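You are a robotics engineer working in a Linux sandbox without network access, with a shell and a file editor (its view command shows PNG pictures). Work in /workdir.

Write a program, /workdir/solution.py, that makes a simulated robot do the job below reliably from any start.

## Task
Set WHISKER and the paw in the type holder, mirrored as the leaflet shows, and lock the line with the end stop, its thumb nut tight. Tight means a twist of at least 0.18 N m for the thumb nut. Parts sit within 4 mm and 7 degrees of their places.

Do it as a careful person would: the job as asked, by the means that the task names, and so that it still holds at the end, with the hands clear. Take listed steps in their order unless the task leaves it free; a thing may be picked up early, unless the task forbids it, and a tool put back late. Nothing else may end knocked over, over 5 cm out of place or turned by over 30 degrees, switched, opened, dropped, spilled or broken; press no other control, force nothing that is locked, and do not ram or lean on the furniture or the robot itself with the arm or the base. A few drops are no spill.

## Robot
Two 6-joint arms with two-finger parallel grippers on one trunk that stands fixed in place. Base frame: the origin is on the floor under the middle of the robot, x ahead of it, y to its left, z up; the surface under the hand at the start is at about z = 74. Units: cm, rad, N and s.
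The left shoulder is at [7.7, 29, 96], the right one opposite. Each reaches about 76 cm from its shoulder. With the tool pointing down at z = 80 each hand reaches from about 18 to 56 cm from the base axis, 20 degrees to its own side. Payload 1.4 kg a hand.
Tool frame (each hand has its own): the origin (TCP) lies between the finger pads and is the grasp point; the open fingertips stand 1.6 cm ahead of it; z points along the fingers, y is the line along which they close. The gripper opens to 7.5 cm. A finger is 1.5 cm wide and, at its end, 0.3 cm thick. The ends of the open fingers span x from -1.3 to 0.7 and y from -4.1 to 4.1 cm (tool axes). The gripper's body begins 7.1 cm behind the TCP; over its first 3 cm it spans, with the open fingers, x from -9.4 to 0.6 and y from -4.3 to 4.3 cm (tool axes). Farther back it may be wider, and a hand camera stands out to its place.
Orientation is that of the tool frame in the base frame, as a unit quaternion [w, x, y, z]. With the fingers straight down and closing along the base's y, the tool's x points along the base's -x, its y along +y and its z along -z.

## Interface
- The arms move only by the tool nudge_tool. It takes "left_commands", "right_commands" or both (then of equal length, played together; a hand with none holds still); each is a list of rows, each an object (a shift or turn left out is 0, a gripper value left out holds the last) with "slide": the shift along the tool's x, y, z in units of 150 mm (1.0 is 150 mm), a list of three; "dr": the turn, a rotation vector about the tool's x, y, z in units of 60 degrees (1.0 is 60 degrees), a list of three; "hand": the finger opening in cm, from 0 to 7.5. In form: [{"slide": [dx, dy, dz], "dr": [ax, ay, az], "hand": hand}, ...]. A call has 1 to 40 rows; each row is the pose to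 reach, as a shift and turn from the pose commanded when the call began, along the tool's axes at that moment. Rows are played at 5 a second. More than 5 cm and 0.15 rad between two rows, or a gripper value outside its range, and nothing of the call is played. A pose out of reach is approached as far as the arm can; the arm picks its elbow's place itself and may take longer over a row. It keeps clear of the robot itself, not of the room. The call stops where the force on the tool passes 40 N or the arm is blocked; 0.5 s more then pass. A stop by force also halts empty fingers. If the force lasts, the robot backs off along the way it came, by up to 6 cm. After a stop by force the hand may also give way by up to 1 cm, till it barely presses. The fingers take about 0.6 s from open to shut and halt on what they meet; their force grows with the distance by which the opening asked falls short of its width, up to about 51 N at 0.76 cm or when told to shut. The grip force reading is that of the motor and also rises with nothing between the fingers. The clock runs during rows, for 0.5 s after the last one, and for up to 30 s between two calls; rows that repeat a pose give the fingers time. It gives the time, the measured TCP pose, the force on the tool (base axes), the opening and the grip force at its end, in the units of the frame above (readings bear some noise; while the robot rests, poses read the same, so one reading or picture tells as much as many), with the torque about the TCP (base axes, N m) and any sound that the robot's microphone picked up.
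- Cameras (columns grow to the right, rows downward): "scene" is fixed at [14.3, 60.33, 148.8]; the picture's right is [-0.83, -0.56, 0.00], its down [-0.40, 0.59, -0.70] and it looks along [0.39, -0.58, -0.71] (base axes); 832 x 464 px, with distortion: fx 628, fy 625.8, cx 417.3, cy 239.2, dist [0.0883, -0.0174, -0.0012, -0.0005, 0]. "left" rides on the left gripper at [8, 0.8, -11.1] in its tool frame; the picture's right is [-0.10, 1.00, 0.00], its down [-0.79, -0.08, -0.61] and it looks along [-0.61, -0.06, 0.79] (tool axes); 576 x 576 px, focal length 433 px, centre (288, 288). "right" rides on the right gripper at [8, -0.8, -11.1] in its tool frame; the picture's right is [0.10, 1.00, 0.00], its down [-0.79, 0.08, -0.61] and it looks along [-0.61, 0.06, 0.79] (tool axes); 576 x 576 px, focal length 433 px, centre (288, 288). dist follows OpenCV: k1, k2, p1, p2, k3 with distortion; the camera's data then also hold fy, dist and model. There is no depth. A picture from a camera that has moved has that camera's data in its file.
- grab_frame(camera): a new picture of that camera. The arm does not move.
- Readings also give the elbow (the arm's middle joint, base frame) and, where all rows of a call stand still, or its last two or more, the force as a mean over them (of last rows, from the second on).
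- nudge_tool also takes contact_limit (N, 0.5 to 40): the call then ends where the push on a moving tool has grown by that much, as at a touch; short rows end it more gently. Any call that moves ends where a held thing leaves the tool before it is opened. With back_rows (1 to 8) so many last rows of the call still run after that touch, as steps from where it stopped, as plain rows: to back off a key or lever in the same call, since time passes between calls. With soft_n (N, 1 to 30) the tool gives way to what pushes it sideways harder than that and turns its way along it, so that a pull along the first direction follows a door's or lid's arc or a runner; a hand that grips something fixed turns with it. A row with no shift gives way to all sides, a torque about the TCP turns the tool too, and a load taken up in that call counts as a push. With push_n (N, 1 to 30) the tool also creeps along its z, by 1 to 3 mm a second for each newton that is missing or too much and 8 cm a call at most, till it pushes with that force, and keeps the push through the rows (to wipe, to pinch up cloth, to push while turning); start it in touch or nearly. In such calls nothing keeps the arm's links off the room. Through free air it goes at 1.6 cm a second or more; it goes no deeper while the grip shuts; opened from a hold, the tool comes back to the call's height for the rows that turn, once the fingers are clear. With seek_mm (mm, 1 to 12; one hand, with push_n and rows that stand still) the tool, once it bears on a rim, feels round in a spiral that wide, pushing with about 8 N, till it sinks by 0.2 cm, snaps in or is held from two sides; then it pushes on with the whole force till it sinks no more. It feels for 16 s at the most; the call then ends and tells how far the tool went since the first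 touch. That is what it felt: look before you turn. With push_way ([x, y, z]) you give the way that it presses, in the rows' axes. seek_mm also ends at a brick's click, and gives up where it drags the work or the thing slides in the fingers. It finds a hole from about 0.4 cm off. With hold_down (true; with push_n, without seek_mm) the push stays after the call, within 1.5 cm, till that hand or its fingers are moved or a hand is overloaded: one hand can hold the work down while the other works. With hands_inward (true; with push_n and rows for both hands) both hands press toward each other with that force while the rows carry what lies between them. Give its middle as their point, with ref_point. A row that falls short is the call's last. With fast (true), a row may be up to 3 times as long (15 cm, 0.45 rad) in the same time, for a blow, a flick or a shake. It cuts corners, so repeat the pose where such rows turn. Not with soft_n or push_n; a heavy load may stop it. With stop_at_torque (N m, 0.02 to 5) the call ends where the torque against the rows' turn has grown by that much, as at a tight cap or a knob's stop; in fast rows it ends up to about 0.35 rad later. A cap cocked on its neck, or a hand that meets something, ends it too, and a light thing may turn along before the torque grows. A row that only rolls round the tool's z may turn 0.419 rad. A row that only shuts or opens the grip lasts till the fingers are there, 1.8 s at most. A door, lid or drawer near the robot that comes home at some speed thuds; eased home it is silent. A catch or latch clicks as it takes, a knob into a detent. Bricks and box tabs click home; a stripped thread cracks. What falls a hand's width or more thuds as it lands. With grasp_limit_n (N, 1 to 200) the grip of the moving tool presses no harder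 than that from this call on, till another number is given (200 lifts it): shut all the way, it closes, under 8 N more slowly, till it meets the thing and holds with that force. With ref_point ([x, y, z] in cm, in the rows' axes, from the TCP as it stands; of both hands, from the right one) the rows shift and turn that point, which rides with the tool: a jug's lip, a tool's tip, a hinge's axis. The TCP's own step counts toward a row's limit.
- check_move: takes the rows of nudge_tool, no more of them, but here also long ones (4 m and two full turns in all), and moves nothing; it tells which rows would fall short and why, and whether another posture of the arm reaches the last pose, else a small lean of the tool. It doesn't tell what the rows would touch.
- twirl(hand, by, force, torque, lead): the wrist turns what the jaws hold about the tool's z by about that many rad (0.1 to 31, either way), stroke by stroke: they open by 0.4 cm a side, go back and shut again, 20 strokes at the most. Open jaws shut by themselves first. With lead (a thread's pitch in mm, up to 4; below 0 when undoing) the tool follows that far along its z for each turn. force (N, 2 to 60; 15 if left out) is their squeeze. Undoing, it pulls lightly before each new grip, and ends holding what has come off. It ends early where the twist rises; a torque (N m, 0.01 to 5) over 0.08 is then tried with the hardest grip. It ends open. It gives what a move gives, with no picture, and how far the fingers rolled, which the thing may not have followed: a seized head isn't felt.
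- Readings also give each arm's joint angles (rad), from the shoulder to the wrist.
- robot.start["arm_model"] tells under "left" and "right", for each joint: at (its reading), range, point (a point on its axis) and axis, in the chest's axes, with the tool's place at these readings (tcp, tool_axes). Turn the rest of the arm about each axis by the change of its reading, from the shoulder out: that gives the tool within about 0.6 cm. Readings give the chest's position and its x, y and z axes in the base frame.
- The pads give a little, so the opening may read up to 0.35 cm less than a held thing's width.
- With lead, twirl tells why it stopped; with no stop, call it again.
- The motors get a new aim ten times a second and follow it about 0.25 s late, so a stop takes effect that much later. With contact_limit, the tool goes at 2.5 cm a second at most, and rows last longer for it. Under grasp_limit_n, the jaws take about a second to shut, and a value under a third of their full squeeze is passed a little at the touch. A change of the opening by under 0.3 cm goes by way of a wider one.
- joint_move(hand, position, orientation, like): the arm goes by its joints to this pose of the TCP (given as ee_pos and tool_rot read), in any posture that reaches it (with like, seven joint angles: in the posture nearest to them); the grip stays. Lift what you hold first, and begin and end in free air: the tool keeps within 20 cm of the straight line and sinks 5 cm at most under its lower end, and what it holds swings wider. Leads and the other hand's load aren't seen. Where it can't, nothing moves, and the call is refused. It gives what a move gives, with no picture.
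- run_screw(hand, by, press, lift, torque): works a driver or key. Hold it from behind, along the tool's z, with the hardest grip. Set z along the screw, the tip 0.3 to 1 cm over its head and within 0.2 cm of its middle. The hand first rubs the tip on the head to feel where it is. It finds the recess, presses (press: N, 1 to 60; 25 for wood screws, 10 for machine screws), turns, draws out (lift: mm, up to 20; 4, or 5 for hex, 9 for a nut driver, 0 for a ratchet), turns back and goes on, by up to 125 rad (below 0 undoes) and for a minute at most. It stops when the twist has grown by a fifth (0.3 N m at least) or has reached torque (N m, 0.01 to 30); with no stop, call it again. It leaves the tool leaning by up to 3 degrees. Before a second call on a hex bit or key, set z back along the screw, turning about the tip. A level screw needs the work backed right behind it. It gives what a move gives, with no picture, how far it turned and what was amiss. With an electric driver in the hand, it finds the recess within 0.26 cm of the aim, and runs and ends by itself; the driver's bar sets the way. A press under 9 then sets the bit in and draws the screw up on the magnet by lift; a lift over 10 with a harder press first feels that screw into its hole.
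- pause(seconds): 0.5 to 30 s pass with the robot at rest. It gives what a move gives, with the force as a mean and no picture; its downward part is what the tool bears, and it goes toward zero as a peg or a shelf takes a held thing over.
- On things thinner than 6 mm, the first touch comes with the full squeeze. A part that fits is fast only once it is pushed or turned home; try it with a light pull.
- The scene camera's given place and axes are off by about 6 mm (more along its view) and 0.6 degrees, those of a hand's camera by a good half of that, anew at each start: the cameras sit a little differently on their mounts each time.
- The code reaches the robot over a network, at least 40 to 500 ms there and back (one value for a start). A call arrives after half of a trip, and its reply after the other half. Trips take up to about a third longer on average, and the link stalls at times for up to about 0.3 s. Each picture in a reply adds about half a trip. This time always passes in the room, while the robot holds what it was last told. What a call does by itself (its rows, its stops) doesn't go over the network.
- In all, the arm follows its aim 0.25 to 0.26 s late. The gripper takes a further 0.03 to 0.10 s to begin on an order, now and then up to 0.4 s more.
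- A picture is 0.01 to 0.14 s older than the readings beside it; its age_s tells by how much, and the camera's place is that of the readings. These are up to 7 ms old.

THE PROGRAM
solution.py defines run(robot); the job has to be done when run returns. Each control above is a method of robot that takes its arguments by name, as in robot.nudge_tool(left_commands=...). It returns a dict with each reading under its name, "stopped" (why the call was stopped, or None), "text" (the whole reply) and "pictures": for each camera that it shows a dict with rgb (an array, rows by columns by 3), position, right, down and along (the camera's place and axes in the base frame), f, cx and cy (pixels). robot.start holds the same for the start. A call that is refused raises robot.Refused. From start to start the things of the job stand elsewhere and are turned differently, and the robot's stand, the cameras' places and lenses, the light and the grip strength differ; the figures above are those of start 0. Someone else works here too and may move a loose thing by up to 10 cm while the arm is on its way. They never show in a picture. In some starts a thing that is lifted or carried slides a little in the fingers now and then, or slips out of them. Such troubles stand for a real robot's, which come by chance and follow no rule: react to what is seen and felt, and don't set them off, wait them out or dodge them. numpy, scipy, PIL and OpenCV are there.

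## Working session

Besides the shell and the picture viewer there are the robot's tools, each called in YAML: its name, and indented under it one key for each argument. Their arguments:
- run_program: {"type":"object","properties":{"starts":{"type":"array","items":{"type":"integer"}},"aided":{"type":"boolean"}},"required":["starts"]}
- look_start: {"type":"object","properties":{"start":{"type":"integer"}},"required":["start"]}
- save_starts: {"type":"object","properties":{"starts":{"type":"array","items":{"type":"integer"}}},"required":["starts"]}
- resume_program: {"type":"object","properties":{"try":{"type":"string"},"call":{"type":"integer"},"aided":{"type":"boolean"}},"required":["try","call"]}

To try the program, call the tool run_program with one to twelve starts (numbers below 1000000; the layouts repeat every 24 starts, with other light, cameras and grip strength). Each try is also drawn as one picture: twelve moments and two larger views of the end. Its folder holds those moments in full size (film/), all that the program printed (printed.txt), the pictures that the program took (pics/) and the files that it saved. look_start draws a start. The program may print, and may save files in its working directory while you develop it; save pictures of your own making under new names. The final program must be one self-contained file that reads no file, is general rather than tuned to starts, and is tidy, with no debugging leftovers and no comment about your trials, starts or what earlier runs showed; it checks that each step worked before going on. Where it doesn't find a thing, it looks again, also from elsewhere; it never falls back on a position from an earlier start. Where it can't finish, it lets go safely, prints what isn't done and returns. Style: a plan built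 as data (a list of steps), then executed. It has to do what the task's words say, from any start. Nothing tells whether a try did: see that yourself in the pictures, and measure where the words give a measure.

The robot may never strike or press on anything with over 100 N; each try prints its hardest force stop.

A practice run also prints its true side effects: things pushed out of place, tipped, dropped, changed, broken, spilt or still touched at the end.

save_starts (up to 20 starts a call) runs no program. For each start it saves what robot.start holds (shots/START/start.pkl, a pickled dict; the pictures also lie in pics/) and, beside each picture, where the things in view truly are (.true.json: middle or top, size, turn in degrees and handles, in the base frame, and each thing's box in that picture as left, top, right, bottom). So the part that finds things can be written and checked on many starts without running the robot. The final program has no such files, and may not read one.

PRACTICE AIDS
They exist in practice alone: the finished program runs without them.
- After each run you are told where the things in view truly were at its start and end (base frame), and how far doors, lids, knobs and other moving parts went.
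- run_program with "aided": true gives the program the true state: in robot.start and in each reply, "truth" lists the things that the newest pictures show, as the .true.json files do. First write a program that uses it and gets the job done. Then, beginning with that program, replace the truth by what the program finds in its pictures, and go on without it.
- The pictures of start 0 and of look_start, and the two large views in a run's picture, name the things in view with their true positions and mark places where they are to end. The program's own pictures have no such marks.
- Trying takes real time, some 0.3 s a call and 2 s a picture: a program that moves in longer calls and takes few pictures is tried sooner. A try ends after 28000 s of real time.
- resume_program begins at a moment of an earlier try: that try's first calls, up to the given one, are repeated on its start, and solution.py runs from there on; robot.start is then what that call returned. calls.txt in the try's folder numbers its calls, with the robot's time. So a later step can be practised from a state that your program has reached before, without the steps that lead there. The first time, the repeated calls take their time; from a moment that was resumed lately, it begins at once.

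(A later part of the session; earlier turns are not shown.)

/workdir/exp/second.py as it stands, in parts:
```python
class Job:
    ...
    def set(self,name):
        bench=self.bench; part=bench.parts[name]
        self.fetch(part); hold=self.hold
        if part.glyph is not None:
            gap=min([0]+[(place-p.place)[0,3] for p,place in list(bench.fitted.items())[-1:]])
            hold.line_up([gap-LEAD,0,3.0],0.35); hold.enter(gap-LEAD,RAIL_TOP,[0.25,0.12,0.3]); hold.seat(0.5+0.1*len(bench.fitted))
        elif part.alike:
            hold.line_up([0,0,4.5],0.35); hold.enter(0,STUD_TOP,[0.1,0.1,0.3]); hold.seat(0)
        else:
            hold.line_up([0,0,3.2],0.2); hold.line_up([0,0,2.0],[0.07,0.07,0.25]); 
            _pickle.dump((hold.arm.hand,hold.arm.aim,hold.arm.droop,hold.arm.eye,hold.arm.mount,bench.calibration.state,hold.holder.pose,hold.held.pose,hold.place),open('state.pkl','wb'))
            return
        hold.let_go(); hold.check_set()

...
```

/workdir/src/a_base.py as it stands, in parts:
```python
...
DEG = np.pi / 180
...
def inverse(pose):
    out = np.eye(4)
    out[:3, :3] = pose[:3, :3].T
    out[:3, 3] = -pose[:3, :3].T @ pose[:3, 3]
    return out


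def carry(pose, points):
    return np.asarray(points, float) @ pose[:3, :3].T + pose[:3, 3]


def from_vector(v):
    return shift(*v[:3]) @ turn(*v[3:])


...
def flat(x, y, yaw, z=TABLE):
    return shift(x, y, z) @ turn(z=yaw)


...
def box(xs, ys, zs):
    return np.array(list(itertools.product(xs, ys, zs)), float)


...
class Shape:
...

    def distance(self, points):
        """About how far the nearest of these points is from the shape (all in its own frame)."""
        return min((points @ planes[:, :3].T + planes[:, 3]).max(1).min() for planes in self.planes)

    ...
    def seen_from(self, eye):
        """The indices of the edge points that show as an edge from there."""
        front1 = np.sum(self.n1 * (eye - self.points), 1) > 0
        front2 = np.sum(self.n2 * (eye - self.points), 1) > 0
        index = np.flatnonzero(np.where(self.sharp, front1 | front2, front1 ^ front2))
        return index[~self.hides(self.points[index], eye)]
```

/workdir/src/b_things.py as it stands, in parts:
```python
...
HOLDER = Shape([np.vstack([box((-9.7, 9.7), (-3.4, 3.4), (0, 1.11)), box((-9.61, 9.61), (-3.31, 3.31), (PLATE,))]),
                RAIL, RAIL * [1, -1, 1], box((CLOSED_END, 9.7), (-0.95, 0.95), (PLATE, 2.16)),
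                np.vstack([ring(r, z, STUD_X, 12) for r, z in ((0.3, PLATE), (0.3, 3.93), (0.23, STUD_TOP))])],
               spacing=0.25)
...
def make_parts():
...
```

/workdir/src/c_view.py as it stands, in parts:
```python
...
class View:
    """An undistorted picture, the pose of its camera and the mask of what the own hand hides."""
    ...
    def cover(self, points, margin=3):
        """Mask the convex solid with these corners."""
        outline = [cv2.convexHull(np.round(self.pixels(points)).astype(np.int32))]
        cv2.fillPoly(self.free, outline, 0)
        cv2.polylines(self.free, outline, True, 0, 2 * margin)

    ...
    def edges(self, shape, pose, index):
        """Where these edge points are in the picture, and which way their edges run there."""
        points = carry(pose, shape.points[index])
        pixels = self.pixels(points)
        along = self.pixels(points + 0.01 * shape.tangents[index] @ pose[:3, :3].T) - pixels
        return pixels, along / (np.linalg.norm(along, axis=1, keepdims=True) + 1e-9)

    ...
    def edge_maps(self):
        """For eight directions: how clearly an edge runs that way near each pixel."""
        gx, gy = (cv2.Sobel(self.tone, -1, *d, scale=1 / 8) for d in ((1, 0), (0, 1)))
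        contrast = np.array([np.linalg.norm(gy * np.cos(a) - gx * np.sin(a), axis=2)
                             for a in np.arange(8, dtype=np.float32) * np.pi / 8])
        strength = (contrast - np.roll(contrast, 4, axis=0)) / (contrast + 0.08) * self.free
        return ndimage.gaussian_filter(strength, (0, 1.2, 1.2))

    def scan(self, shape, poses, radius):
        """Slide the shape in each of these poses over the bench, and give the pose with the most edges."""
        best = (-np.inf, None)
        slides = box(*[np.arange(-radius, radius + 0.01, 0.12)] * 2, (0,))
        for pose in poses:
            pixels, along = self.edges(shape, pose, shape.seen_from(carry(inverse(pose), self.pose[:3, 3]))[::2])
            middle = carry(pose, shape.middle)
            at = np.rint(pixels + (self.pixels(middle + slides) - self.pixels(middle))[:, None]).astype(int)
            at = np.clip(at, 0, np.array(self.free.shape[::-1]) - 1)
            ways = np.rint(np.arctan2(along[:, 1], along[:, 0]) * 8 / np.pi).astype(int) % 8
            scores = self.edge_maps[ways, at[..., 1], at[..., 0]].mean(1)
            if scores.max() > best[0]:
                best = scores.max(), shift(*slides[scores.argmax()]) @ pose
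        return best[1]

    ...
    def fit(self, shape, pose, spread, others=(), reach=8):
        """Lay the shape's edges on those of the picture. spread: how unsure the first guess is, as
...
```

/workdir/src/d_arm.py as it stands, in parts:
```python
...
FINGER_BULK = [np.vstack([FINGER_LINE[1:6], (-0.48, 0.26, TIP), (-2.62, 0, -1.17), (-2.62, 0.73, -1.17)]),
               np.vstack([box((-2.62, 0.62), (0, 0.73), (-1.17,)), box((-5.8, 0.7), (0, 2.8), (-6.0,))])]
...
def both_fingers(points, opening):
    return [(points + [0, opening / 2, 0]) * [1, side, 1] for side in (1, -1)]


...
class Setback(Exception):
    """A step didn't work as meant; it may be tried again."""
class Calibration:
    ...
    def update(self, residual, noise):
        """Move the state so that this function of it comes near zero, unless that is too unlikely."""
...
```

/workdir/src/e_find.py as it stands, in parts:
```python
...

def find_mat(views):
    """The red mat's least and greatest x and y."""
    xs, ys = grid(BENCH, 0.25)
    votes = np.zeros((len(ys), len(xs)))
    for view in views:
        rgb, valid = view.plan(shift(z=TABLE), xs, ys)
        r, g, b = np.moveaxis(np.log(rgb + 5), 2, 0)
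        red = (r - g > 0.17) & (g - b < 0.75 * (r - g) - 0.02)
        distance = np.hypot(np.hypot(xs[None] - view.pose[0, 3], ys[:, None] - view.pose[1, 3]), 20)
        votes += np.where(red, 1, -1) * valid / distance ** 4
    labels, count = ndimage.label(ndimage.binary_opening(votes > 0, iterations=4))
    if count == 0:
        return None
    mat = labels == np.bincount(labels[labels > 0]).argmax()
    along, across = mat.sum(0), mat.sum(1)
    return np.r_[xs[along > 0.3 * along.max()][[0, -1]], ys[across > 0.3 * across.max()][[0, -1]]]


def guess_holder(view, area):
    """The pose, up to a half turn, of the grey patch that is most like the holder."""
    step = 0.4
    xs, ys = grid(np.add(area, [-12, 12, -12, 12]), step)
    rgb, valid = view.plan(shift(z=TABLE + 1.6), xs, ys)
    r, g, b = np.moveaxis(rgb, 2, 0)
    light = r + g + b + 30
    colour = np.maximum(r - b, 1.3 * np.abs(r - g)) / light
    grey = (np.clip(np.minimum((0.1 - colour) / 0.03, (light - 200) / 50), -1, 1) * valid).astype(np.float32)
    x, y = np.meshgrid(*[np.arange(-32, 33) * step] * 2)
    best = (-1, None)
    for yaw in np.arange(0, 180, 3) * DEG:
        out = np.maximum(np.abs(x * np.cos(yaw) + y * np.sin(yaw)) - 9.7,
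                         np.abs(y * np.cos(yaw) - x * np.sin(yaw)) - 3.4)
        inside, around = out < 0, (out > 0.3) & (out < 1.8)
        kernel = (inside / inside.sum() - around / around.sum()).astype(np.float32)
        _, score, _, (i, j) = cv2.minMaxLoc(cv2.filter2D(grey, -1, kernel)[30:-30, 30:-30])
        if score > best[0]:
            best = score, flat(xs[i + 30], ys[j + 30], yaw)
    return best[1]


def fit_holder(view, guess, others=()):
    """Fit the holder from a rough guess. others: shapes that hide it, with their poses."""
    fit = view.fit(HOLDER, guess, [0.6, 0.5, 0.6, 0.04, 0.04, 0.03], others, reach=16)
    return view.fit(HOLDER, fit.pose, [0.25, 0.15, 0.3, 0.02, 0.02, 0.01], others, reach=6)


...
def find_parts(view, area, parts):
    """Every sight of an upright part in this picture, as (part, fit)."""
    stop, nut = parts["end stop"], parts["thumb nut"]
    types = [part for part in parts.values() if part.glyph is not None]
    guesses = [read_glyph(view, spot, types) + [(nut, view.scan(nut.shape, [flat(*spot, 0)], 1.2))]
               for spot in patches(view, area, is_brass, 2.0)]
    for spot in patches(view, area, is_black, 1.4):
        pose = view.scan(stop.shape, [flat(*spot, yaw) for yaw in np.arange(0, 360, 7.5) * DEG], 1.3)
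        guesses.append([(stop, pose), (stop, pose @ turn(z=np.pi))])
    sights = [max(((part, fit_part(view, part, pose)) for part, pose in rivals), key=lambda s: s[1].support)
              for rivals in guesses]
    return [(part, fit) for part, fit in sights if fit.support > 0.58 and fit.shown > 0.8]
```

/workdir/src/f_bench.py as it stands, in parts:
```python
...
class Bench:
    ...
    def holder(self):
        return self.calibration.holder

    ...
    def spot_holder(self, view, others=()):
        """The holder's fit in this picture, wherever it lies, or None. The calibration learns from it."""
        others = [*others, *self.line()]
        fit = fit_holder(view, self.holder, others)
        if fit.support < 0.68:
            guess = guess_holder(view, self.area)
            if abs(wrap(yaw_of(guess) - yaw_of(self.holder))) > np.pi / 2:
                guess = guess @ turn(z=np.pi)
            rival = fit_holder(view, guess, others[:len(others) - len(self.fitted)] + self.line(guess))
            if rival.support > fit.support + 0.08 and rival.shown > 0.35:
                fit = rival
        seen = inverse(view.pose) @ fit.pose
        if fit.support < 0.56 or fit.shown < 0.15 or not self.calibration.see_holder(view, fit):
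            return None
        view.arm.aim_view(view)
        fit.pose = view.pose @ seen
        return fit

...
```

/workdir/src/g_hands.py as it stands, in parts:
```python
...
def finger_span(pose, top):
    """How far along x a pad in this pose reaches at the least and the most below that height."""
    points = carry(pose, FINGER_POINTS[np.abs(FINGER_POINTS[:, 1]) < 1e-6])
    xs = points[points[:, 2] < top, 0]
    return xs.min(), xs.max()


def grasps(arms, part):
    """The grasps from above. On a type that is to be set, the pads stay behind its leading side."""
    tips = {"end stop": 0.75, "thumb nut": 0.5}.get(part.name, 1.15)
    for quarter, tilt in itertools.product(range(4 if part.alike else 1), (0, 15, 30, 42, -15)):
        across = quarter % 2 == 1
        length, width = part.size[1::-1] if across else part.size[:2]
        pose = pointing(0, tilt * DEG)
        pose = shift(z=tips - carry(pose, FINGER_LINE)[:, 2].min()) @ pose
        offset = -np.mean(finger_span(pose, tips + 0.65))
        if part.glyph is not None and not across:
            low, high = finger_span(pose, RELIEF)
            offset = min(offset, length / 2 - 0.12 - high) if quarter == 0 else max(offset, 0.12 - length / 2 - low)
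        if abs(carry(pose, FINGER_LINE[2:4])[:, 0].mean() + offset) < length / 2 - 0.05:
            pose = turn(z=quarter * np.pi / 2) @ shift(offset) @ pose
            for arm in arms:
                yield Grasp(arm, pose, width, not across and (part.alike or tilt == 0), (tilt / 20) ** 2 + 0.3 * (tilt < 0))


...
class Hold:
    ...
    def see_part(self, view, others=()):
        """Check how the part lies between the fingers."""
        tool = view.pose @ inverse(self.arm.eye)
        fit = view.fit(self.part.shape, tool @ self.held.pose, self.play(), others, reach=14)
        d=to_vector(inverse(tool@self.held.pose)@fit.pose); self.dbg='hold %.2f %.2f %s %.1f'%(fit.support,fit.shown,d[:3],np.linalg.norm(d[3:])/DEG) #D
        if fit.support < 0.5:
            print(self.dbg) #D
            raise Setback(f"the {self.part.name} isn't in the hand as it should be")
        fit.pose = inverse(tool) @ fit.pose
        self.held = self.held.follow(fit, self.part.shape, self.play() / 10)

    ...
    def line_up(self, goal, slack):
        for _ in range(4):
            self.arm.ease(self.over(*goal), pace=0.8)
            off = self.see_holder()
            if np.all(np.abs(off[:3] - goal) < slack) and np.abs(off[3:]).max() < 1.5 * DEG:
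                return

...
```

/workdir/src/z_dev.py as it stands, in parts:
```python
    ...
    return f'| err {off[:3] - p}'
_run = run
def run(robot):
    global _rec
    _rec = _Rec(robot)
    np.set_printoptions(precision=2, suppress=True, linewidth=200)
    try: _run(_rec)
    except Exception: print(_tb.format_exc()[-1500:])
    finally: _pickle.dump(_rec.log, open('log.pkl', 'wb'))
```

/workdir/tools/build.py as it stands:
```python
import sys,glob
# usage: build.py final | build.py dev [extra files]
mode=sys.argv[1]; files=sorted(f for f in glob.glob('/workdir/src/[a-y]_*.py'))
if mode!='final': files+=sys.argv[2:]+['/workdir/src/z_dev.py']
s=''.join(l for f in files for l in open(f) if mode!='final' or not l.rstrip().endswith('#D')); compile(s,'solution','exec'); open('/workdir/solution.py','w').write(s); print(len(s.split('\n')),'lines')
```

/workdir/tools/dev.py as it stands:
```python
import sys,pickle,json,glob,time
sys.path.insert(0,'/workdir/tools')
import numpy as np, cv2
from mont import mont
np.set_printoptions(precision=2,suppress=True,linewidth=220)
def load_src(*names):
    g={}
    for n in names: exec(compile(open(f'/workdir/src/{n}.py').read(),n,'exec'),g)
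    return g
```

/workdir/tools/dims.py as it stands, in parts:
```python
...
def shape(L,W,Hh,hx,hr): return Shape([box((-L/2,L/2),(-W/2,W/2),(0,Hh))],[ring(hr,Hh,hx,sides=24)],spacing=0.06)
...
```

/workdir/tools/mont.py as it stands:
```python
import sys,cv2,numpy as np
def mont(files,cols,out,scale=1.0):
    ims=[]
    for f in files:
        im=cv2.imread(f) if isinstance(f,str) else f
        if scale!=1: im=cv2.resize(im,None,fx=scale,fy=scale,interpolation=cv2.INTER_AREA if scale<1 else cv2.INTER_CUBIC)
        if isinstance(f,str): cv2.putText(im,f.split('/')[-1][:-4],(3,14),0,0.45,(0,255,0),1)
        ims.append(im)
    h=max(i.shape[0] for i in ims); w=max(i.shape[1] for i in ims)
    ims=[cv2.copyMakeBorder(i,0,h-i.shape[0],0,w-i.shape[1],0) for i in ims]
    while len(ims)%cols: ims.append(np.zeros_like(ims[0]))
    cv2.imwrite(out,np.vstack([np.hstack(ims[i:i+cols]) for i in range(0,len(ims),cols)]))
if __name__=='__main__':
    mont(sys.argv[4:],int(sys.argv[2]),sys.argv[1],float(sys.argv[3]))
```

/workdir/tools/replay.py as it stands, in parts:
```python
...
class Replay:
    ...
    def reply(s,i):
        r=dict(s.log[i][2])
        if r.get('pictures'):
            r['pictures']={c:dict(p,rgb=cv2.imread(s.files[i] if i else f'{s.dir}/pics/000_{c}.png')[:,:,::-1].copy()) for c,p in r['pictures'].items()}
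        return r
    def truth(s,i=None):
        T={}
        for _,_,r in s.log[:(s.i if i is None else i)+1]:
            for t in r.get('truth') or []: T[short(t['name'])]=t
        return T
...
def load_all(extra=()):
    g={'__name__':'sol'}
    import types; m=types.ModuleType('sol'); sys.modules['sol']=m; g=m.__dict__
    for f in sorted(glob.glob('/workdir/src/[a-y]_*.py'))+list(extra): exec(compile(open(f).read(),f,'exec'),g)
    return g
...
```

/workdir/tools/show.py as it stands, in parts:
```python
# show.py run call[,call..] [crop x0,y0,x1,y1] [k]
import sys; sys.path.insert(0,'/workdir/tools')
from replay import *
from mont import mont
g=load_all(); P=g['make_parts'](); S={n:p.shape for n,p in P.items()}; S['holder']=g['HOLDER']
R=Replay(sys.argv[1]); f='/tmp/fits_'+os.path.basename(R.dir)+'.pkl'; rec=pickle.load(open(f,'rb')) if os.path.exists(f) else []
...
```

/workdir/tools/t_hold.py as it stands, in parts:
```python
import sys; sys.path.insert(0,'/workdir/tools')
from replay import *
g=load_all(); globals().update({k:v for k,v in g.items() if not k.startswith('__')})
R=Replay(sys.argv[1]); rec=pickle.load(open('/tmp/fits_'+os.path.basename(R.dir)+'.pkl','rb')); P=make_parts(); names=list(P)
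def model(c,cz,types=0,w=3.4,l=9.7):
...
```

```bash
cd /workdir && python3 - <<'E'
s=open('src/z_dev.py').read()
s=s.replace('''_run = run
''','''class _P(_pickle.Pickler):
    def persistent_id(s, o):
        if o is _rec: return 'robot'
        if o is HOLDER: return 'HOLDER'
        if isinstance(o, type) and globals().get(o.__name__) is o: return o.__name__
        if isinstance(o, dict) and 'rgb' in o: return 'none'
class _U(_pickle.Unpickler):
    def persistent_load(s, k): return _rec if k == 'robot' else None if k == 'none' else globals()[k]
_snaps = {}
def SNAP(job, label=''):
    import io
    try: n = len(_rec.log) - 1 + (RESUME[1] if RESUME else 0)
    except NameError: return
    b = io.BytesIO(); _P(b).dump(job); _snaps[n] = b.getvalue(); print('@%d' % n, label, 't=%.0f' % max(l[2].get('t', 0) for l in _rec.log[-5:]))
def LOAD():
    import io
    return _U(io.BytesIO(_pickle.load(open('/workdir/runs/%s/snaps.pkl' % RESUME[0], 'rb'))[RESUME[1]])).load()
def TRUTH(*names):
    T = {}
    for _, _, r in _rec.log[-3:]:
        for t in r.get('truth') or []: T[t['name']] = t
    return {n: (T[n]['centre'], T[n].get('yaw')) for n in names if n in T}
RESUME = globals().get('RESUME')
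_run = run
''').replace("finally: _pickle.dump(_rec.log, open('log.pkl', 'wb'))","finally: _pickle.dump(_rec.log, open('log.pkl', 'wb')); _pickle.dump(_snaps, open('snaps.pkl', 'wb'))")
open('src/z_dev.py','w').write(s)
s=open('src/f_bench.py').read()
s=s.replace('fit.support < 0.68','fit.support < 0.64').replace('fit.support < 0.56','fit.support < 0.52')
open('src/f_bench.py','w').write(s)
s=open('src/g_hands.py').read()
s=s.replace("        offset = -np.mean(finger_span(pose, tips + 0.65))\n","        offset = -np.mean(finger_span(pose, tips + 0.65)) if part.alike or tilt else 0.0\n")
s=s.replace("            if fit.support < 0.5:\n                raise Setback(\"the holder isn't","            if fit.support < 0.45:\n                raise Setback(\"the holder isn't")
open('src/g_hands.py','w').write(s)
s=open('exp/second.py').read()
s=s.replace("""hold.line_up([0,0,2.0],[0.07,0.07,0.25]); 
            _pickle.dump((hold.arm.hand,hold.arm.aim,hold.arm.droop,hold.arm.eye,hold.arm.mount,bench.calibration.state,hold.holder.pose,hold.held.pose,hold.place),open('state.pkl','wb'))
""","""hold.line_up([0,0,2.0],[0.07,0.07,0.25]); SNAP(self,'nut over stud')
""").replace("        for _ in range(4):\n            try:","        SNAP(job,name)\n        for _ in range(4):\n            try:")
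open('exp/second.py','w').write(s)
E
python3 tools/build.py dev exp/second.py; head -5 runs/014_start21/calls.txt; tail -2 runs/014_start21/calls.txt | cut -c1-200
```

```text
1400 lines
1 2.6 s nudge_tool
2 3.6 s nudge_tool
3 3.7 s grab_frame
4 5.4 s nudge_tool
5 5.7 s grab_frame
327 776.9 s grab_frame
328 778.2 s nudge_tool
```

run_program:
  starts: [3]
  aided: true

```text
start 3: the program ran to its end; ended at 256 s after 107 calls; force stops 1, the hardest at 40 N; side effects: type i is still touched; picture: runs/015_start3/film.png
truly, at the start (base frame, cm): type holder middle [42.6, 3.1, 76.0], turned -136.0 degrees; brass w type middle [36.1, 18.4, 75.1], turned -100.0 degrees; brass h type middle [32.2, 21.6, 75.1], turned -84.0 degrees; brass i type middle [54.4, 2.5, 75.1], turned -155.0 degrees; brass s type middle [50.9, -12.8, 75.1], turned -14.0 degrees; brass k type middle [47.7, 20.6, 75.1], turned 51.0 degrees; brass e type middle [30.4, -4.2, 75.1], turned -119.0 degrees; brass r type middle [36.2, -18.1, 75.1], turned 11.0 degrees; brass paw type middle [26.9, 1.2, 75.1], turned 78.0 degrees; end stop middle [44.4, -19.6, 74.7], turned -47.0 degrees; thumb nut middle [36.7, -11.2, 74.8], turned 30.0 degrees; order box right front ear middle [33.0, -42.7, 74.1], turned to -0.0 degrees (shut 90.0, open 0.0); order box right side middle [33.0, -53.9, 74.1], turned to 0.0 degrees (shut 90.0, open 0.0); collar middle [30.3, -27.8, 74.8], turned 110.0 degrees; order box front wall middle [44.8, -42.7, 74.1], turned to -0.0 degrees (shut 90.0, open 0.0); order box wall top middle [44.8, -39.8, 74.1], turned to -0.0 degrees (shut 90.0, open 0.0)
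truly, at the end (base frame, cm): type holder middle [42.6, 3.1, 76.0], turned -136.0 degrees; brass w type middle [37.5, -2.0, 76.3], turned -136.0 degrees; brass h type middle [38.9, -0.6, 76.3], turned 44.0 degrees; brass i type middle [40.2, 0.7, 79.4], turned -136.0 degrees; brass s type middle [50.9, -12.8, 75.1], turned -14.0 degrees; brass k type middle [47.7, 20.6, 75.1], turned 51.0 degrees; brass r type middle [36.2, -18.1, 75.1], turned 11.0 degrees; brass paw type middle [26.9, 1.2, 75.1], turned 78.0 degrees; end stop middle [44.4, -19.6, 74.7], turned -47.0 degrees; thumb nut middle [36.7, -11.2, 74.8], turned 30.0 degrees; black leather ring middle [32.3, 40.5, 74.6], turned -90.0 degrees; beige leather ring middle [33.8, 47.0, 74.6], turned -90.0 degrees; purse middle [38.1, -27.8, 74.9], turned -86.0 degrees; red leather ring middle [39.8, 40.5, 74.6], turned -90.0 degrees; key case middle [45.4, -27.8, 74.9], turned -95.0 degrees; black leather ring middle [39.8, 34.0, 74.6], turned -90.0 degrees
truly, parts that move: order box right front ear turns from 90 (shut) to 0 (open) degrees: -0 at the start, -0 to -0 on the way, -0 at the end; order box right side turns from 90 (shut) to 0 (open) degrees: 0 at the start, 0 to 0 on the way, 0 at the end; order box front wall turns from 90 (shut) to 0 (open) degrees: -0 at the start, -0 to -0 on the way, -0 at the end; order box wall top turns from 90 (shut) to 0 (open) degrees: -0 at the start, -0 to -0 on the way, -0 at the end; order box inner wall turns from 90 (shut) to 0 (open) degrees: -0 at the start, -0 to -0 on the way, -0 at the end
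0.09 -0.25] | err [-0.04 -0.04  0.01]
@85 I t=196
route I 4.5 n 0 ('right', 'tilt 30', 'q -180', True)
  near I 0.86 1.00 [-0.41  0.23  0.45] -0.8 z 74.45
  near I 0.67 1.00 [-0.11  0.08  0.28] 0.7 z 74.73
  down [-0.25 -0.25 -0.23]
  down [-0.04  0.18  0.22]
  down [-0.04 -0.17 -0.27]
   hold 0.78 0.63 [-0.04 -0.    0.35] 2.8
   hold 0.76 0.63 [0.06 0.01 0.01] 0.9 | holder 0.58 [0. 0. 0.] sd 0.04 | at [0.25 0.76 3.29] [-0.5 -3.2 -2. ] | err [-0.64  0.04 -0.26]
   hold 0.81 0.63 [ 0.02 -0.    0.01] 0.2 | holder 0.60 [-0.02  0.21 -0.17] sd 0.07 | at [-0.8  -0.01  3.12] [0.2 0.5 0.2] | err [-0.78  0.07 -0.13]
   hold 0.83 0.52 [ 0.   -0.   -0.02] 0.9 | holder 0.58 [ 0.11 -0.05  0.02] sd 0.02 | at [-0.98  0.05  1.6 ] [ 0.  -0.4  0. ] | err [-0.89  0.05 -0.15]
   hold 0.81 0.46 [-0.16  0.01  0.04] 4.4 | holder 0.53 [-0.2   0.01 -0.07] sd 0.03 | at [-1.07  0.12  0.7 ] [ 0.   1.8 -0.1] | err [-0.83 -0.01 -0.05]
   !! 106 stopped in row 10 (right hand): the force on the tool passed its limit at 40 N (the readings are from after the stop); the commanded pose is now the measured one ["right joints allow a turn about the tool's z of: [2.094, -1.92]", 'stops so far: 1, the hardest at 40 N', 'stopped in row 10 (right hand): the force on the tool passed its limit at 40 N (the readings are from after the stop); the commanded pose is now the measured one']
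SETBACK the right arm was stopped
HELD 1.76
Traceback (most recent call last):
  File "solution.py", line 1334, in run
    job.set(name); break
    ~~~~~~~^^^^^^
  File "solution.py", line 1320, in set
    hold.line_up([gap-LEAD,0,3.0],0.35); hold.enter(gap-LEAD,RAIL_TOP,[0.25,0.12,0.3]); hold.seat(0.5+0.1*len(bench.fitted))
                                         ~~~~~~~~~~^^^^^^^^^^^^^^^^^^^^^^^^^^^^^^^^^^^
  File "solution.py", line 1230, in enter
    self.arm.ease(self.over(*aim, height - 0.7), pace=0.25, free=False)
    ~~~~~~~~~~~~~^^^^^^^^^^^^^^^^^^^^^^^^^^^^^^^^^^^^^^^^^^^^^^^^^^^^^^
  File "solution.py", line 622, in ease
    raise Setback(f"the {self.hand} arm was stopped")
<run_path>.Setback: the right arm was stopped

During handling of the above exception, another exception occurred:

Traceback (most recent call last):
  File "solution.py", line 1397, in run
    try: _run(_rec)
         ~~~~^^^^^^
  File "solution.py", line 1336, in run
    print('SETBACK',e); job.recover()
                        ~~~~~~~~~~~^^
  File "solution.py", line 1313, in recover
    raise RuntimeError('held')
RuntimeError: held
```

```bash
cd /workdir && cut -c1-200 runs/015_start3/printed.txt | head -42; python3 tools/rerun.py 015_start3 | tail -1; python3 tools/show.py 015_start3 88,99,101 0,0,576,576 1
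```

```text
vote -2.02 mat [ 26.5   59.75 -18.    26.75] missing []
@27 W t=50
route W 0.4 n 0 ('left', 'tilt 0', 'q 0', True)
  near W 0.95 1.00 [0.29 0.8  0.11] 0.3 z 74.11
  near W 0.90 1.00 [0.   0.15 0.07] 0.3 z 74.18
  down [-0.11 -0.   -0.02]
   hold 0.94 0.57 [ 0.   -0.03  0.05] 1.0
   hold 0.95 0.61 [-0.06  0.03 -0.21] 1.1 | holder 0.70 [0. 0. 0.] sd 0.09 | at [-0.03  0.07  4.96] [ 2.5 -1.1  2.1] | err [0.02 0.3  0.21]
   hold 0.98 0.61 [ 0.08 -0.03 -0.1 ] 0.2 | holder 0.82 [-0.07  0.17  0.16] sd 0.09 | at [-0.69 -0.28  2.57] [-0.8 -0.3 -0.3] | err [0.13 0.03 0.02]
   hold 0.95 0.61 [ 0.04 -0.01 -0.05] 0.1 | holder 0.80 [-0.07  0.01  0.04] sd 0.07 | at [-0.46 -0.09  2.81] [-0.3 -0.3  0.1] | err [0.15 0.   0.06]
   hold 0.98 0.62 [-0.   -0.   -0.02] 0.4 | holder 0.81 [-0.03  0.06  0.01] sd 0.05 | at [-0.83 -0.37  1.31] [-0.7 -0.1  0.1] | err [0.06 0.01 0.06]
   hold 0.91 0.62 [-0.   -0.02  0.  ] 0.2 | holder 0.75 [-0.02 -0.03  0.02] sd 0.05 | at [-0.64 -0.    1.67] [-0.   0.  -0.2] | err [ 0.12 -0.05  0.02]
   hold 0.98 0.57 [-0.01 -0.   -0.  ] 0.3 | holder 0.77 [-0.    0.02 -0.01] sd 0.06 | at [-0.81  0.07  0.48] [0.2 0.  0.3] | err [ 0.16 -0.04  0.03]
   hold 0.93 0.61 [ 0.02  0.01 -0.01] 0.3 | holder 0.76 [0.16 0.03 0.01] sd 0.05 | at [0.12 0.04 0.31] [0.1 0.4 0.4] | err [ 0.17 -0.01 -0.04]
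  SET W 0.93 0.88 0.77 [ 0.06  0.03 -0.01] [-0.05  0.15 -0.04] | err [ 0.04 -0.1   0.04]
@56 H t=128
route H 0.4 n 0 ('left', 'tilt 0', 'q -180', True)
  near H 0.96 1.00 [-0.5  -0.89 -0.15] -0.6 z 73.85
  near H 0.90 1.00 [-0.1   0.11  0.  ] -0.7 z 73.85
  down [ 0.1  -0.02  0.18]
  down [-0.03  0.01  0.03]
   hold 0.94 0.55 [-0.08  0.02  0.05] 1.2
   hold 0.98 0.54 [ 0.    0.01 -0.01] 0.3 | holder 0.70 [0. 0. 0.] sd 0.02 | at [-0.19 -0.24  5.27] [ 2.1 -0.4 -2.3] | err [-0.25  0.02 -0.08]
   hold 0.98 0.54 [ 0.02 -0.01  0.03] 0.3 | holder 0.72 [-0.08  0.09  0.04] sd 0.01 | at [-0.74  0.24  3.02] [-0.1  0.   0.6] | err [-0.09 -0.05 -0.03]
   hold 0.95 0.55 [0.07 0.   0.08] 0.3 | holder 0.63 [-0.04  0.05  0.04] sd 0.01 | at [-0.69 -0.42  1.43] [-0.2  0.  -0.1] | err [-0.12 -0.08 -0.02]
   hold 0.94 0.54 [ 0.04 -0.01  0.05] 0.3 | holder 0.69 [-0.1  -0.01  0.01] sd 0.01 | at [-0.63 -0.19  1.72] [-0.3 -0.2 -0. ] | err [ 0.01 -0.06 -0.03]
   hold 0.99 0.54 [ 0.02 -0.01  0.01] 0.2 | holder 0.72 [-0.03 -0.01  0.02] sd 0.01 | at [-0.8   0.05  1.77] [-0.1 -0.1 -0.2] | err [-0.08 -0.03 -0.08]
   hold 0.93 0.46 [-0.04  0.   -0.02] 0.5 | holder 0.69 [-0.09  0.04  0.02] sd 0.01 | at [-0.91 -0.03  0.13] [0.2 0.2 0.1] | err [-0.06 -0.1  -0.12]
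   hold 0.98 0.40 [-0.02  0.   -0.  ] 0.4 | holder 0.66 [-0.04  0.    0.03] sd 0.02 | at [0.22 0.03 0.1 ] [-0.1  0.7  0.3] | err [ 0.23 -0.06 -0.05]
  SET H 0.96 0.94 0.71 [-0.19  0.04 -0.04] [ 0.03 -0.09 -0.25] | err [-0.04 -0.04  0.01]
@85 I t=196
route I 4.5 n 0 ('right', 'tilt 30', 'q -180', True)
  near I 0.86 1.00 [-0.41  0.23  0.45] -0.8 z 74.45
  near I 0.67 1.00 [-0.11  0.08  0.28] 0.7 z 74.73
  down [-0.25 -0.25 -0.23]
  down [-0.04  0.18  0.22]
  down [-0.04 -0.17 -0.27]
   hold 0.78 0.63 [-0.04 -0.    0.35] 2.8
   hold 0.76 0.63 [0.06 0.01 0.01] 0.9 | holder 0.58 [0. 0. 0.] sd 0.04 | at [0.25 0.76 3.29] [-0.5 -3.2 -2. ] | err [-0.64  0.04 -0.26]
   hold 0.81 0.63 [ 0.02 -0.    0.01] 0.2 | holder 0.60 [-0.02  0.21 -0.17] sd 0.07 | at [-0.8  -0.01  3.12] [0.2 0.5 0.2] | err [-0.78  0.07 -0.13]
   hold 0.83 0.52 [ 0.   -0.   -0.02] 0.9 | holder 0.58 [ 0.11 -0.05  0.02] sd 0.02 | at [-0.98  0.05  1.6 ] [ 0.  -0.4  0. ] | err [-0.89  0.05 -0.15]
   hold 0.81 0.46 [-0.16  0.01  0.04] 4.4 | holder 0.53 [-0.2   0.01 -0.07] sd 0.03 | at [-1.07  0.12  0.7 ] [ 0.   1.8 -0.1] | err [-0.83 -0.01 -0.05]
 107 108
```

View /workdir/view/a.png

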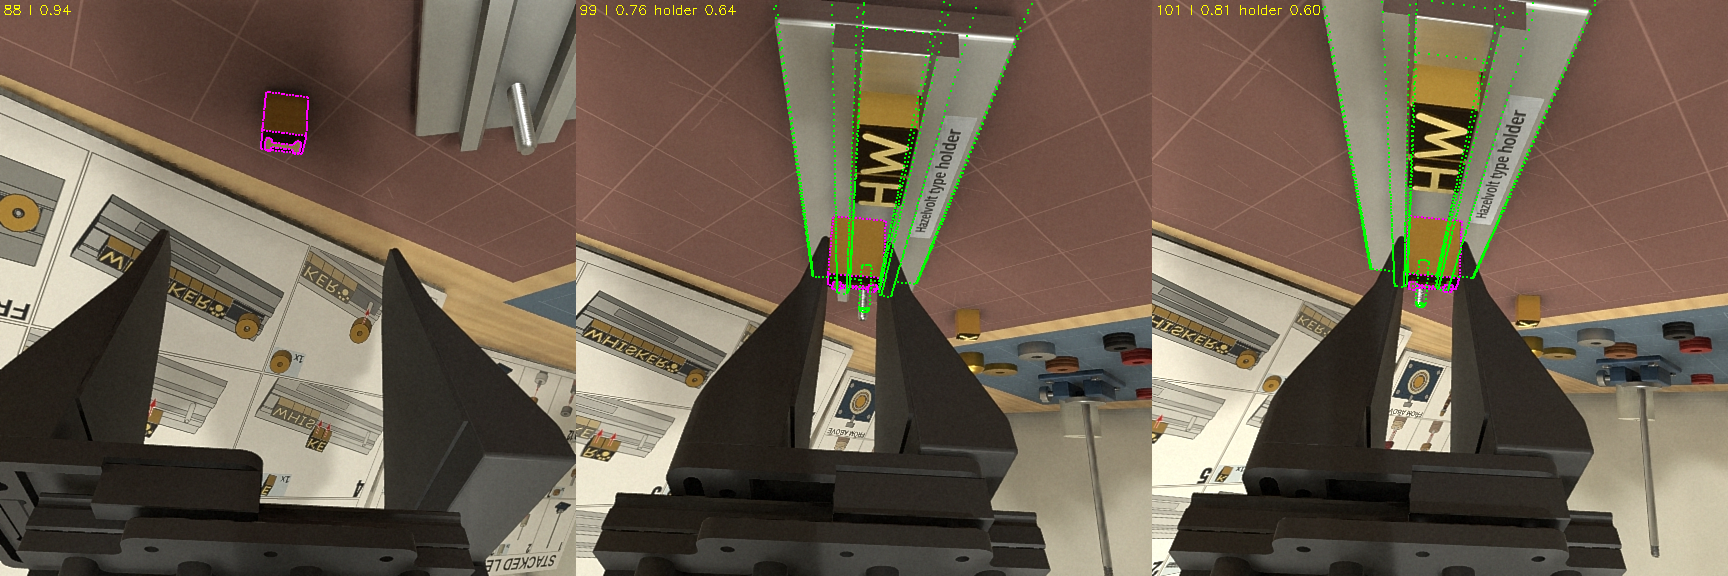

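```bash
cd /workdir && python3 - <<'E'
s=open('src/a_base.py').read()
s=s.replace('''    def distance(self, points):
''','''    def joined(self, other, pose):
        """This shape with another one that has this pose in it. The middle stays."""
        both, axes = copy.copy(self), pose[:3, :3].T
        both.planes = self.planes + [planes @ inverse(pose) for planes in other.planes]
        both.points = np.vstack([self.points, carry(pose, other.points[::2])])
        both.sharp = np.r_[self.sharp, other.sharp[::2]]
        for name in ("tangents", "n1", "n2"):
            setattr(both, name, np.vstack([getattr(self, name), getattr(other, name)[::2] @ axes]))
        return both

    def distance(self, points):
''')
open('src/a_base.py','w').write(s)
s=open('src/c_view.py').read()
s=s.replace('''    def scan(self, shape, poses, radius):
        """Slide the shape in each of these poses over the bench, and give the pose with the most edges."""
        best = (-np.inf, None)
        slides = box(*[np.arange(-radius, radius + 0.01, 0.12)] * 2, (0,))
        for pose in poses:
            pixels, along = self.edges(shape, pose, shape.seen_from(carry(inverse(pose), self.pose[:3, 3]))[::2])
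            middle = carry(pose, shape.middle)
            at = np.rint(pixels + (self.pixels(middle + slides) - self.pixels(middle))[:, None]).astype(int)
            at = np.clip(at, 0, np.array(self.free.shape[::-1]) - 1)
            ways = np.rint(np.arctan2(along[:, 1], along[:, 0]) * 8 / np.pi).astype(int) % 8
            scores = self.edge_maps[ways, at[..., 1], at[..., 0]].mean(1)
''','''    def scan(self, shape, poses, slides):
        """Shift the shape in each of these poses by each of the slides; gives the pose with the most edges."""
        best = (-np.inf, None)
        for pose in poses:
            index = shape.seen_from(carry(inverse(pose), self.pose[:3, 3]))[::2]
            along = self.edges(shape, pose, index)[1]
            at = np.rint(self.pixels(carry(pose, shape.points[index]) + slides[:, None])).astype(int)
            at = np.clip(at, 0, np.array(self.free.shape[::-1]) - 1)
            ways = np.rint(np.arctan2(along[:, 1], along[:, 0]) * 8 / np.pi).astype(int) % 8
            scores = self.edge_maps[ways, at[..., 1], at[..., 0]].mean(1)
''')
s=s.replace('''/ (contrast + 0.08) * self.free
        return ndimage.gaussian_filter(strength, (0, 1.2, 1.2))''','''/ (contrast + 0.08) * self.free
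        return np.pad(ndimage.gaussian_filter(strength, (0, 1.2, 1.2))[:, 1:-1, 1:-1], ((0, 0), (1, 1), (1, 1)))''')
open('src/c_view.py','w').write(s)
s=open('src/e_find.py').read()
s=s.replace('''def fit_holder(view, guess, others=()):
    """Fit the holder from a rough guess. others: shapes that hide it, with their poses."""
    fit = view.fit(HOLDER, guess, [0.6, 0.5, 0.6, 0.04, 0.04, 0.03], others, reach=16)
    return view.fit(HOLDER, fit.pose, [0.25, 0.15, 0.3, 0.02, 0.02, 0.01], others, reach=6)
''','''def fit_holder(view, guess, shape=HOLDER, others=()):
    """Fit the holder, or the shape that it has with the parts in it, from a rough guess. others: shapes
    that hide it, with their poses."""
    pose = view.fit(shape, guess, [0.6, 0.5, 0.6, 0.04, 0.04, 0.03], others, reach=24).pose
    pose = view.scan(shape, [pose], np.outer(np.arange(-2.5, 2.5, 0.03), pose[:3, 0]))
    return view.fit(shape, pose, [0.15, 0.15, 0.3, 0.02, 0.02, 0.01], others, reach=8)
''')
s=s.replace('''def find_mat(views):''','''def around(radius):
    """Level shifts of up to this length along x and y."""
    return box(*[np.arange(-radius, radius + 0.01, 0.12)] * 2, (0,))


def find_mat(views):''')
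s=s.replace("[flat(*spot, 0)], 1.2)","[flat(*spot, 0)], around(1.2))").replace("* DEG], 1.3)","* DEG], around(1.3))").replace("inside, around = out < 0","inside, rim = out < 0").replace("around / around.sum()","rim / rim.sum()")
open('src/e_find.py','w').write(s)
E
cat > tools/t_spot.py <<'E'
# refit the holder from the recorded first guess with the landmark (types in it)
import sys; sys.path.insert(0,'/workdir/tools')
from replay import *
g=load_all(); globals().update({k:v for k,v in g.items() if not k.startswith('__')})
P=make_parts(); names=list(P); rng=np.random.default_rng(1); sd=float(sys.argv[1])
for run in sys.argv[2:]:
    R=Replay(run); rec=pickle.load(open('/tmp/fits_'+os.path.basename(R.dir)+'.pkl','rb')); E={}; t0=time.time(); k=0
    for c in sorted({r['call'] for r in rec if r['call']}):
        last={r['name']:r for r in rec if r['call']==c}; parts=[n for n in last if n in P]
        if 'holder' in last and len(parts)==1 and last['holder']['opening']<3:
            n=parts[0]; r=last['holder']; T=R.truth(c); h,t=T['type holder'],T[n]
            p=carry(inverse(flat(*h['centre'][:2],h['yaw']*DEG)),t['centre'])-[0,0,t['size'][2]/2]
            v=View(list(R.reply(c)['pictures'].values())[0],r['eye'].copy())
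            for bulk in FINGER_BULK:
                for f in both_fingers(bulk,r['opening']): v.cover(f,3)
            v.cover(box((-9.4,0.7),(-8,8),(-9,-6.1)),8); v.pose=r['cam']; X=r['cam']@last[n]['seen']; S=HOLDER
            for m in names[:names.index(n)]: S=S.joined(P[m].shape,P[m].place)
            G=r['cam']@r['seen']@from_vector(rng.normal(0,1,6)*[sd*2,sd,sd,0.01,0.01,0.02])
            f=fit_holder(v,G,S,[(P[n].shape,X)]); e=(inverse(f.pose)@X)[:3,3]-p; k+=1
            E.setdefault(n,[]).append(np.r_[e,f.support])
            if np.abs(e).max()>0.3: print('  bad',c,n,e,'%.2f'%f.support)
    print(run,'%.2fs'%((time.time()-t0)/k)); [print('  ',n,np.mean(e,0),np.std(e,0)) for n,e in E.items()]
E
python3 tools/t_spot.py 0.3 015_start3 014_start21
```

```text
  bad 43 W [-0.38  0.02  0.03] 0.77
  bad 105 I [-0.47 -0.08 -0.07] 0.62
015_start3 0.17s
   W [0.05 0.02 0.01 0.78] [0.18 0.08 0.09 0.04]
   H [-0.09 -0.08 -0.08  0.71] [0.05 0.02 0.05 0.03]
   I [-0.23 -0.06 -0.13  0.63] [0.18 0.01 0.04 0.01]
  bad 323 end stop [0.22 0.12 0.31] 0.69
  bad 325 end stop [0.29 0.02 0.35] 0.70
  bad 327 end stop [ 0.32 -0.    0.4 ] 0.74
014_start21 0.18s
   W [ 0.02  0.14 -0.01  0.75] [0.09 0.04 0.04 0.03]
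   H [-0.06  0.    0.01  0.75] [0.05 0.05 0.04 0.02]
   I [-0.16 -0.04 -0.07  0.73] [0.03 0.02 0.03 0.03]
   S [-0.15 -0.02 -0.17  0.75] [0.05 0.04 0.05 0.01]
   K [-0.1  -0.04 -0.1   0.75] [0.05 0.04 0.06 0.01]
   E [-0.16 -0.03 -0.17  0.73] [0.06 0.05 0.05 0.02]
   R [-0.12 -0.03 -0.09  0.75] [0.04 0.02 0.04 0.02]
   paw [-0.14 -0.04 -0.1   0.73] [0.06 0.06 0.02 0.02]
   end stop [ 0.13 -0.    0.2   0.72] [0.13 0.06 0.14 0.02]
```

```bash
cd /workdir && cat tools/t_ease.py; python3 tools/t_ease.py 015_start3 | cut -c1-200 | tail -32
```

```text
import sys; sys.path.insert(0,'/workdir/tools')
from replay import *
g=load_all(); globals().update({k:v for k,v in g.items() if not k.startswith('__')})
np.set_printoptions(precision=1,suppress=True,linewidth=220)
R=Replay(sys.argv[1]); aim={h:read_pose(R.start,h) for h in HANDS}; last={h:backward(h,aim[h]) for h in HANDS}
for i,(n,kw,r) in enumerate(R.log):
    if n!='nudge_tool': continue
    for h in HANDS:
        c=kw.get(h+'_commands')
        if not c: continue
        qa0=backward(h,aim[h])
        row=c[-1]; aim[h]=aim[h]@from_vector(np.r_[np.array(row['slide'])*15,np.array(row['dr'])*60*DEG])
        q=backward(h,read_pose(r,h)); qa=backward(h,aim[h])
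        print(i,h[0],len(c),'cmd step',(qa-qa0)*1e3,'aim-read',(qa-q)*1e3,'dxyz',(aim[h]-read_pose(r,h))[:3,3]*10,'F',np.array(r[h+'_wrist_force']))
        last[h]=q
59 l 16 cmd step [  -1.   144.    14.5 -158.9   -0.   -10.8] aim-read [-1.8 -2.3  2.5 -4.  -4.3 -2.5] dxyz [ 0.2 -0.3 -0. ] F [1.  0.5 0. ]
61 l 17 cmd step [  5.   57.3  21.4 -76.4  -1.5  -7.5] aim-read [-0.9  0.4 -0.9 -1.5 -3.9 -5.6] dxyz [ 0.7 -0.6 -0.1] F [-1.   0.3 -0.3]
62 l 12 cmd step [-0.1  2.2 -0.4  0.4 -0.9 -1.9] aim-read [-1.1 -2.9 -1.2 -2.7 -2.9 -4.6] dxyz [ 1.7 -0.9  0.7] F [ 0.7 -0.1 -0.5]
63 l 1 cmd step [0. 0. 0. 0. 0. 0.] aim-read [-0.9 -1.8 -2.6 -0.4 -2.2 -4.4] dxyz [ 1.6 -0.8  0.7] F [ 1.2  0.3 -0.1]
64 l 14 cmd step [  0.1 -48.3 -10.6  56.9   0.1   2.2] aim-read [-3.1 -5.3 -6.8  3.3 -2.8 -4.6] dxyz [ 3.  -0.9  2.3] F [-0.2  0.8 -0.7]
65 l 2 cmd step [   1.6 -120.8  -54.5  177.     0.4    1.6] aim-read [ -0.2 -19.1  -5.7  10.7  -0.4  -1.6] dxyz [ 2.2 -1.   6.1] F [ 1.5 -0.6 -2.5]
67 l 25 cmd step [ 228.3  525.4 -858.1  329.7   39.6 2471.3] aim-read [  4.3  16.6 -18.5  11.6  11.9  33.2] dxyz [ 1.6 -1.5 -3.1] F [-7.2  6.3  0.2]
69 l 20 cmd step [-11.8  54.  -26.2  -8.6  -2.5  -2.3] aim-read [ -0.3 -16.4  21.5 -12.9  -3.7  -2.7] dxyz [-1.4  0.5  2.2] F [ 2.2 -1.3  0. ]
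71 l 18 cmd step [ -1.   16.2  24.4 -42.9  -0.2 -10. ] aim-read [  0.3  -0.4 -20.3  10.7  -4.   -0.4] dxyz [ 2.9 -3.2  5. ] F [ 0.4 -0.1 -1.5]
73 l 16 cmd step [-0.3  3.2 -9.9  4.9  0.3  1.1] aim-read [  0.1  -1.3 -11.1   0.5  -3.7  -1. ] dxyz [ 2.6 -2.8  3.2] F [-2.3  1.7 -0.3]
75 l 16 cmd step [-0.1 -1.4  2.6 -4.7  3.7  0.1] aim-read [ 2.2 -5.5 -0.1 -3.  -3.   3.2] dxyz [ 0.4 -2.3  2.5] F [ 2.2 -1.9 -0.4]
77 l 26 cmd step [  0.6  20.1  22.5 -44.1   0.9   1.7] aim-read [ 5.6 -5.6 -8.9  9.3 -6.1  1.4] dxyz [-0.8 -3.8  4.7] F [ 1.2 -0.3 -1.4]
79 l 28 cmd step [26.2  1.9  9.2 -9.7 -0.7 27.8] aim-read [  5.   -4.8   2.5  -7.2 -14.2   2.3] dxyz [-1.6 -4.6  2. ] F [ 3.  -2.1  0.5]
81 l 16 cmd step [-4.6 -0.  -6.2  6.5 11.  -2.5] aim-read [ 4.5 -5.1 -2.1 -3.6 -4.3 -0.7] dxyz [ 0.1 -3.6  2.8] F [ 1.  -1.3 -1. ]
82 l 1 cmd step [0. 0. 0. 0. 0. 0.] aim-read [ 3.2 -5.2 -1.8 -3.8 -4.2  0.6] dxyz [ 0.5 -3.2  2.8] F [ 1.1 -1.5 -0.4]
83 l 20 cmd step [ -2.8 -29.  -23.5  54.3   1.   -0.9] aim-read [-2.6 -3.1 -9.6  2.5 -1.5 -1.4] dxyz [ 3.  -1.2  3.6] F [-3.4  2.8 -0.9]
84 l 2 cmd step [  2.  -48.9 -54.6 104.3  -1.2   0.7] aim-read [ -0.6 -38.7  -9.1   6.2  -2.9  -1.2] dxyz [ 5.  -4.2 18.7] F [-0.8  0.8 -3. ]
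86 l 19 cmd step [-1216.6  -983.3   726.9   241.4   -44.7 -1503. ] aim-read [ -7.7 -16.4  26.2   5.9 -18.8 -39.6] dxyz [-6.9 -4.  -2.6] F [3.8 0.7 2.6]
87 r 23 cmd step [ 1168.7  1214.3 -1053.   -672.5    87.7   192.2] aim-read [  3.7  20.5 -11.2 -32.1  11.1  21.5] dxyz [ 5.7  5.4 -5.2] F [-10.9  -6.2  -0.1]
89 r 28 cmd step [ -4.1  64.   23.8 -87.    5.1   8.4] aim-read [  0.1 -16.3 -17.8  10.8   3.2   3.5] dxyz [ 4.9  3.  14. ] F [-4.3 -3.4 -0.8]
91 r 22 cmd step [ -3.   24.8   6.5 -36.9  -6.6 -11.5] aim-read [  0.9  -5.5 -18.8   0.8   1.    4. ] dxyz [5.1 4.2 9.1] F [ 0.2 -0.8 -1.6]
92 r 22 cmd step [ 0.3  0.9 -3.4 -0.7  0.   0.9] aim-read [ -3.1  -0.6 -17.7   8.8  -1.3   0.8] dxyz [3.7 0.6 5.3] F [ 7.6  5.3 -0.8]
93 r 20 cmd step [-1.   2.1 -2.1  1.9 -0.7 -0.3] aim-read [  1.5  -4.8 -24.7  13.9   1.5   4.3] dxyz [3.9 3.6 9.6] F [-0.9 -0.4 -0.8]
94 r 1 cmd step [0. 0. 0. 0. 0. 0.] aim-read [  1.5  -2.6 -29.   17.8   0.9   4.6] dxyz [3.8 3.7 9.4] F [0.6 0.4 0.2]
95 r 24 cmd step [ -1.6 -25.5  -0.6  29.   -0.2  -2.2] aim-read [ -6.    0.8 -14.3   4.3  -1.4   3.6] dxyz [ 4.3 -0.8  3.8] F [-5.3 -4.3 -0.6]
96 r 2 cmd step [  4.2 -52.3 -87.1 138.5   1.4  -0.8] aim-read [  0.3 -27.5 -42.   30.6   0.2   1.7] dxyz [ 6.5  4.7 26.8] F [-0.9 -1.2 -3.5]
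98 r 11 cmd step [ 108.6 -555.  1043.2 -527.7 -122.  -189.5] aim-read [  3.7 -41.4  24.  -37.4 -15.2 -17.8] dxyz [ 2.1  6.3 13.8] F [ 5.3  4.1 -2.5]
100 r 17 cmd step [ 12.2  45.8  -9.4 -48.1   9.8   3.7] aim-read [ 1.3 -7.  -4.6 -4.2 -1.7  3.7] dxyz [2.1 3.3 4.8] F [ 0.  -0.8 -1. ]
102 r 16 cmd step [ -3.1  42.   -7.1 -22.1   0.6   3.2] aim-read [-1.8 -8.4 -5.4 -2.4 -2.8  1.4] dxyz [3.2 2.4 5.4] F [ 1.7  2.  -1.3]
104 r 20 cmd step [  1.   27.2  23.6 -55.3   0.9   2.2] aim-read [ 1.9 -1.4 -7.4 10.6  0.4  3.9] dxyz [-0.1  1.2  1.7] F [-0.2 -0.1 -1. ]
106 r 18 cmd step [  3.6   8.  -19.8  28.6   1.8   2.3] aim-read [ -6.1 -17.1   9.4   2.8 -16.   -5. ] dxyz [-0.7 -1.   4.6] F [-0.3 -0.3  1.8]
107 r 2 cmd step [ -2.3 -93.  -50.1 130.   -1.9   1.8] aim-read [ -4.4 -54.5  -3.2  26.9 -13.9   0.1] dxyz [ 2.1  2.2 22.6] F [-0.8  0.6 -3.9]
```

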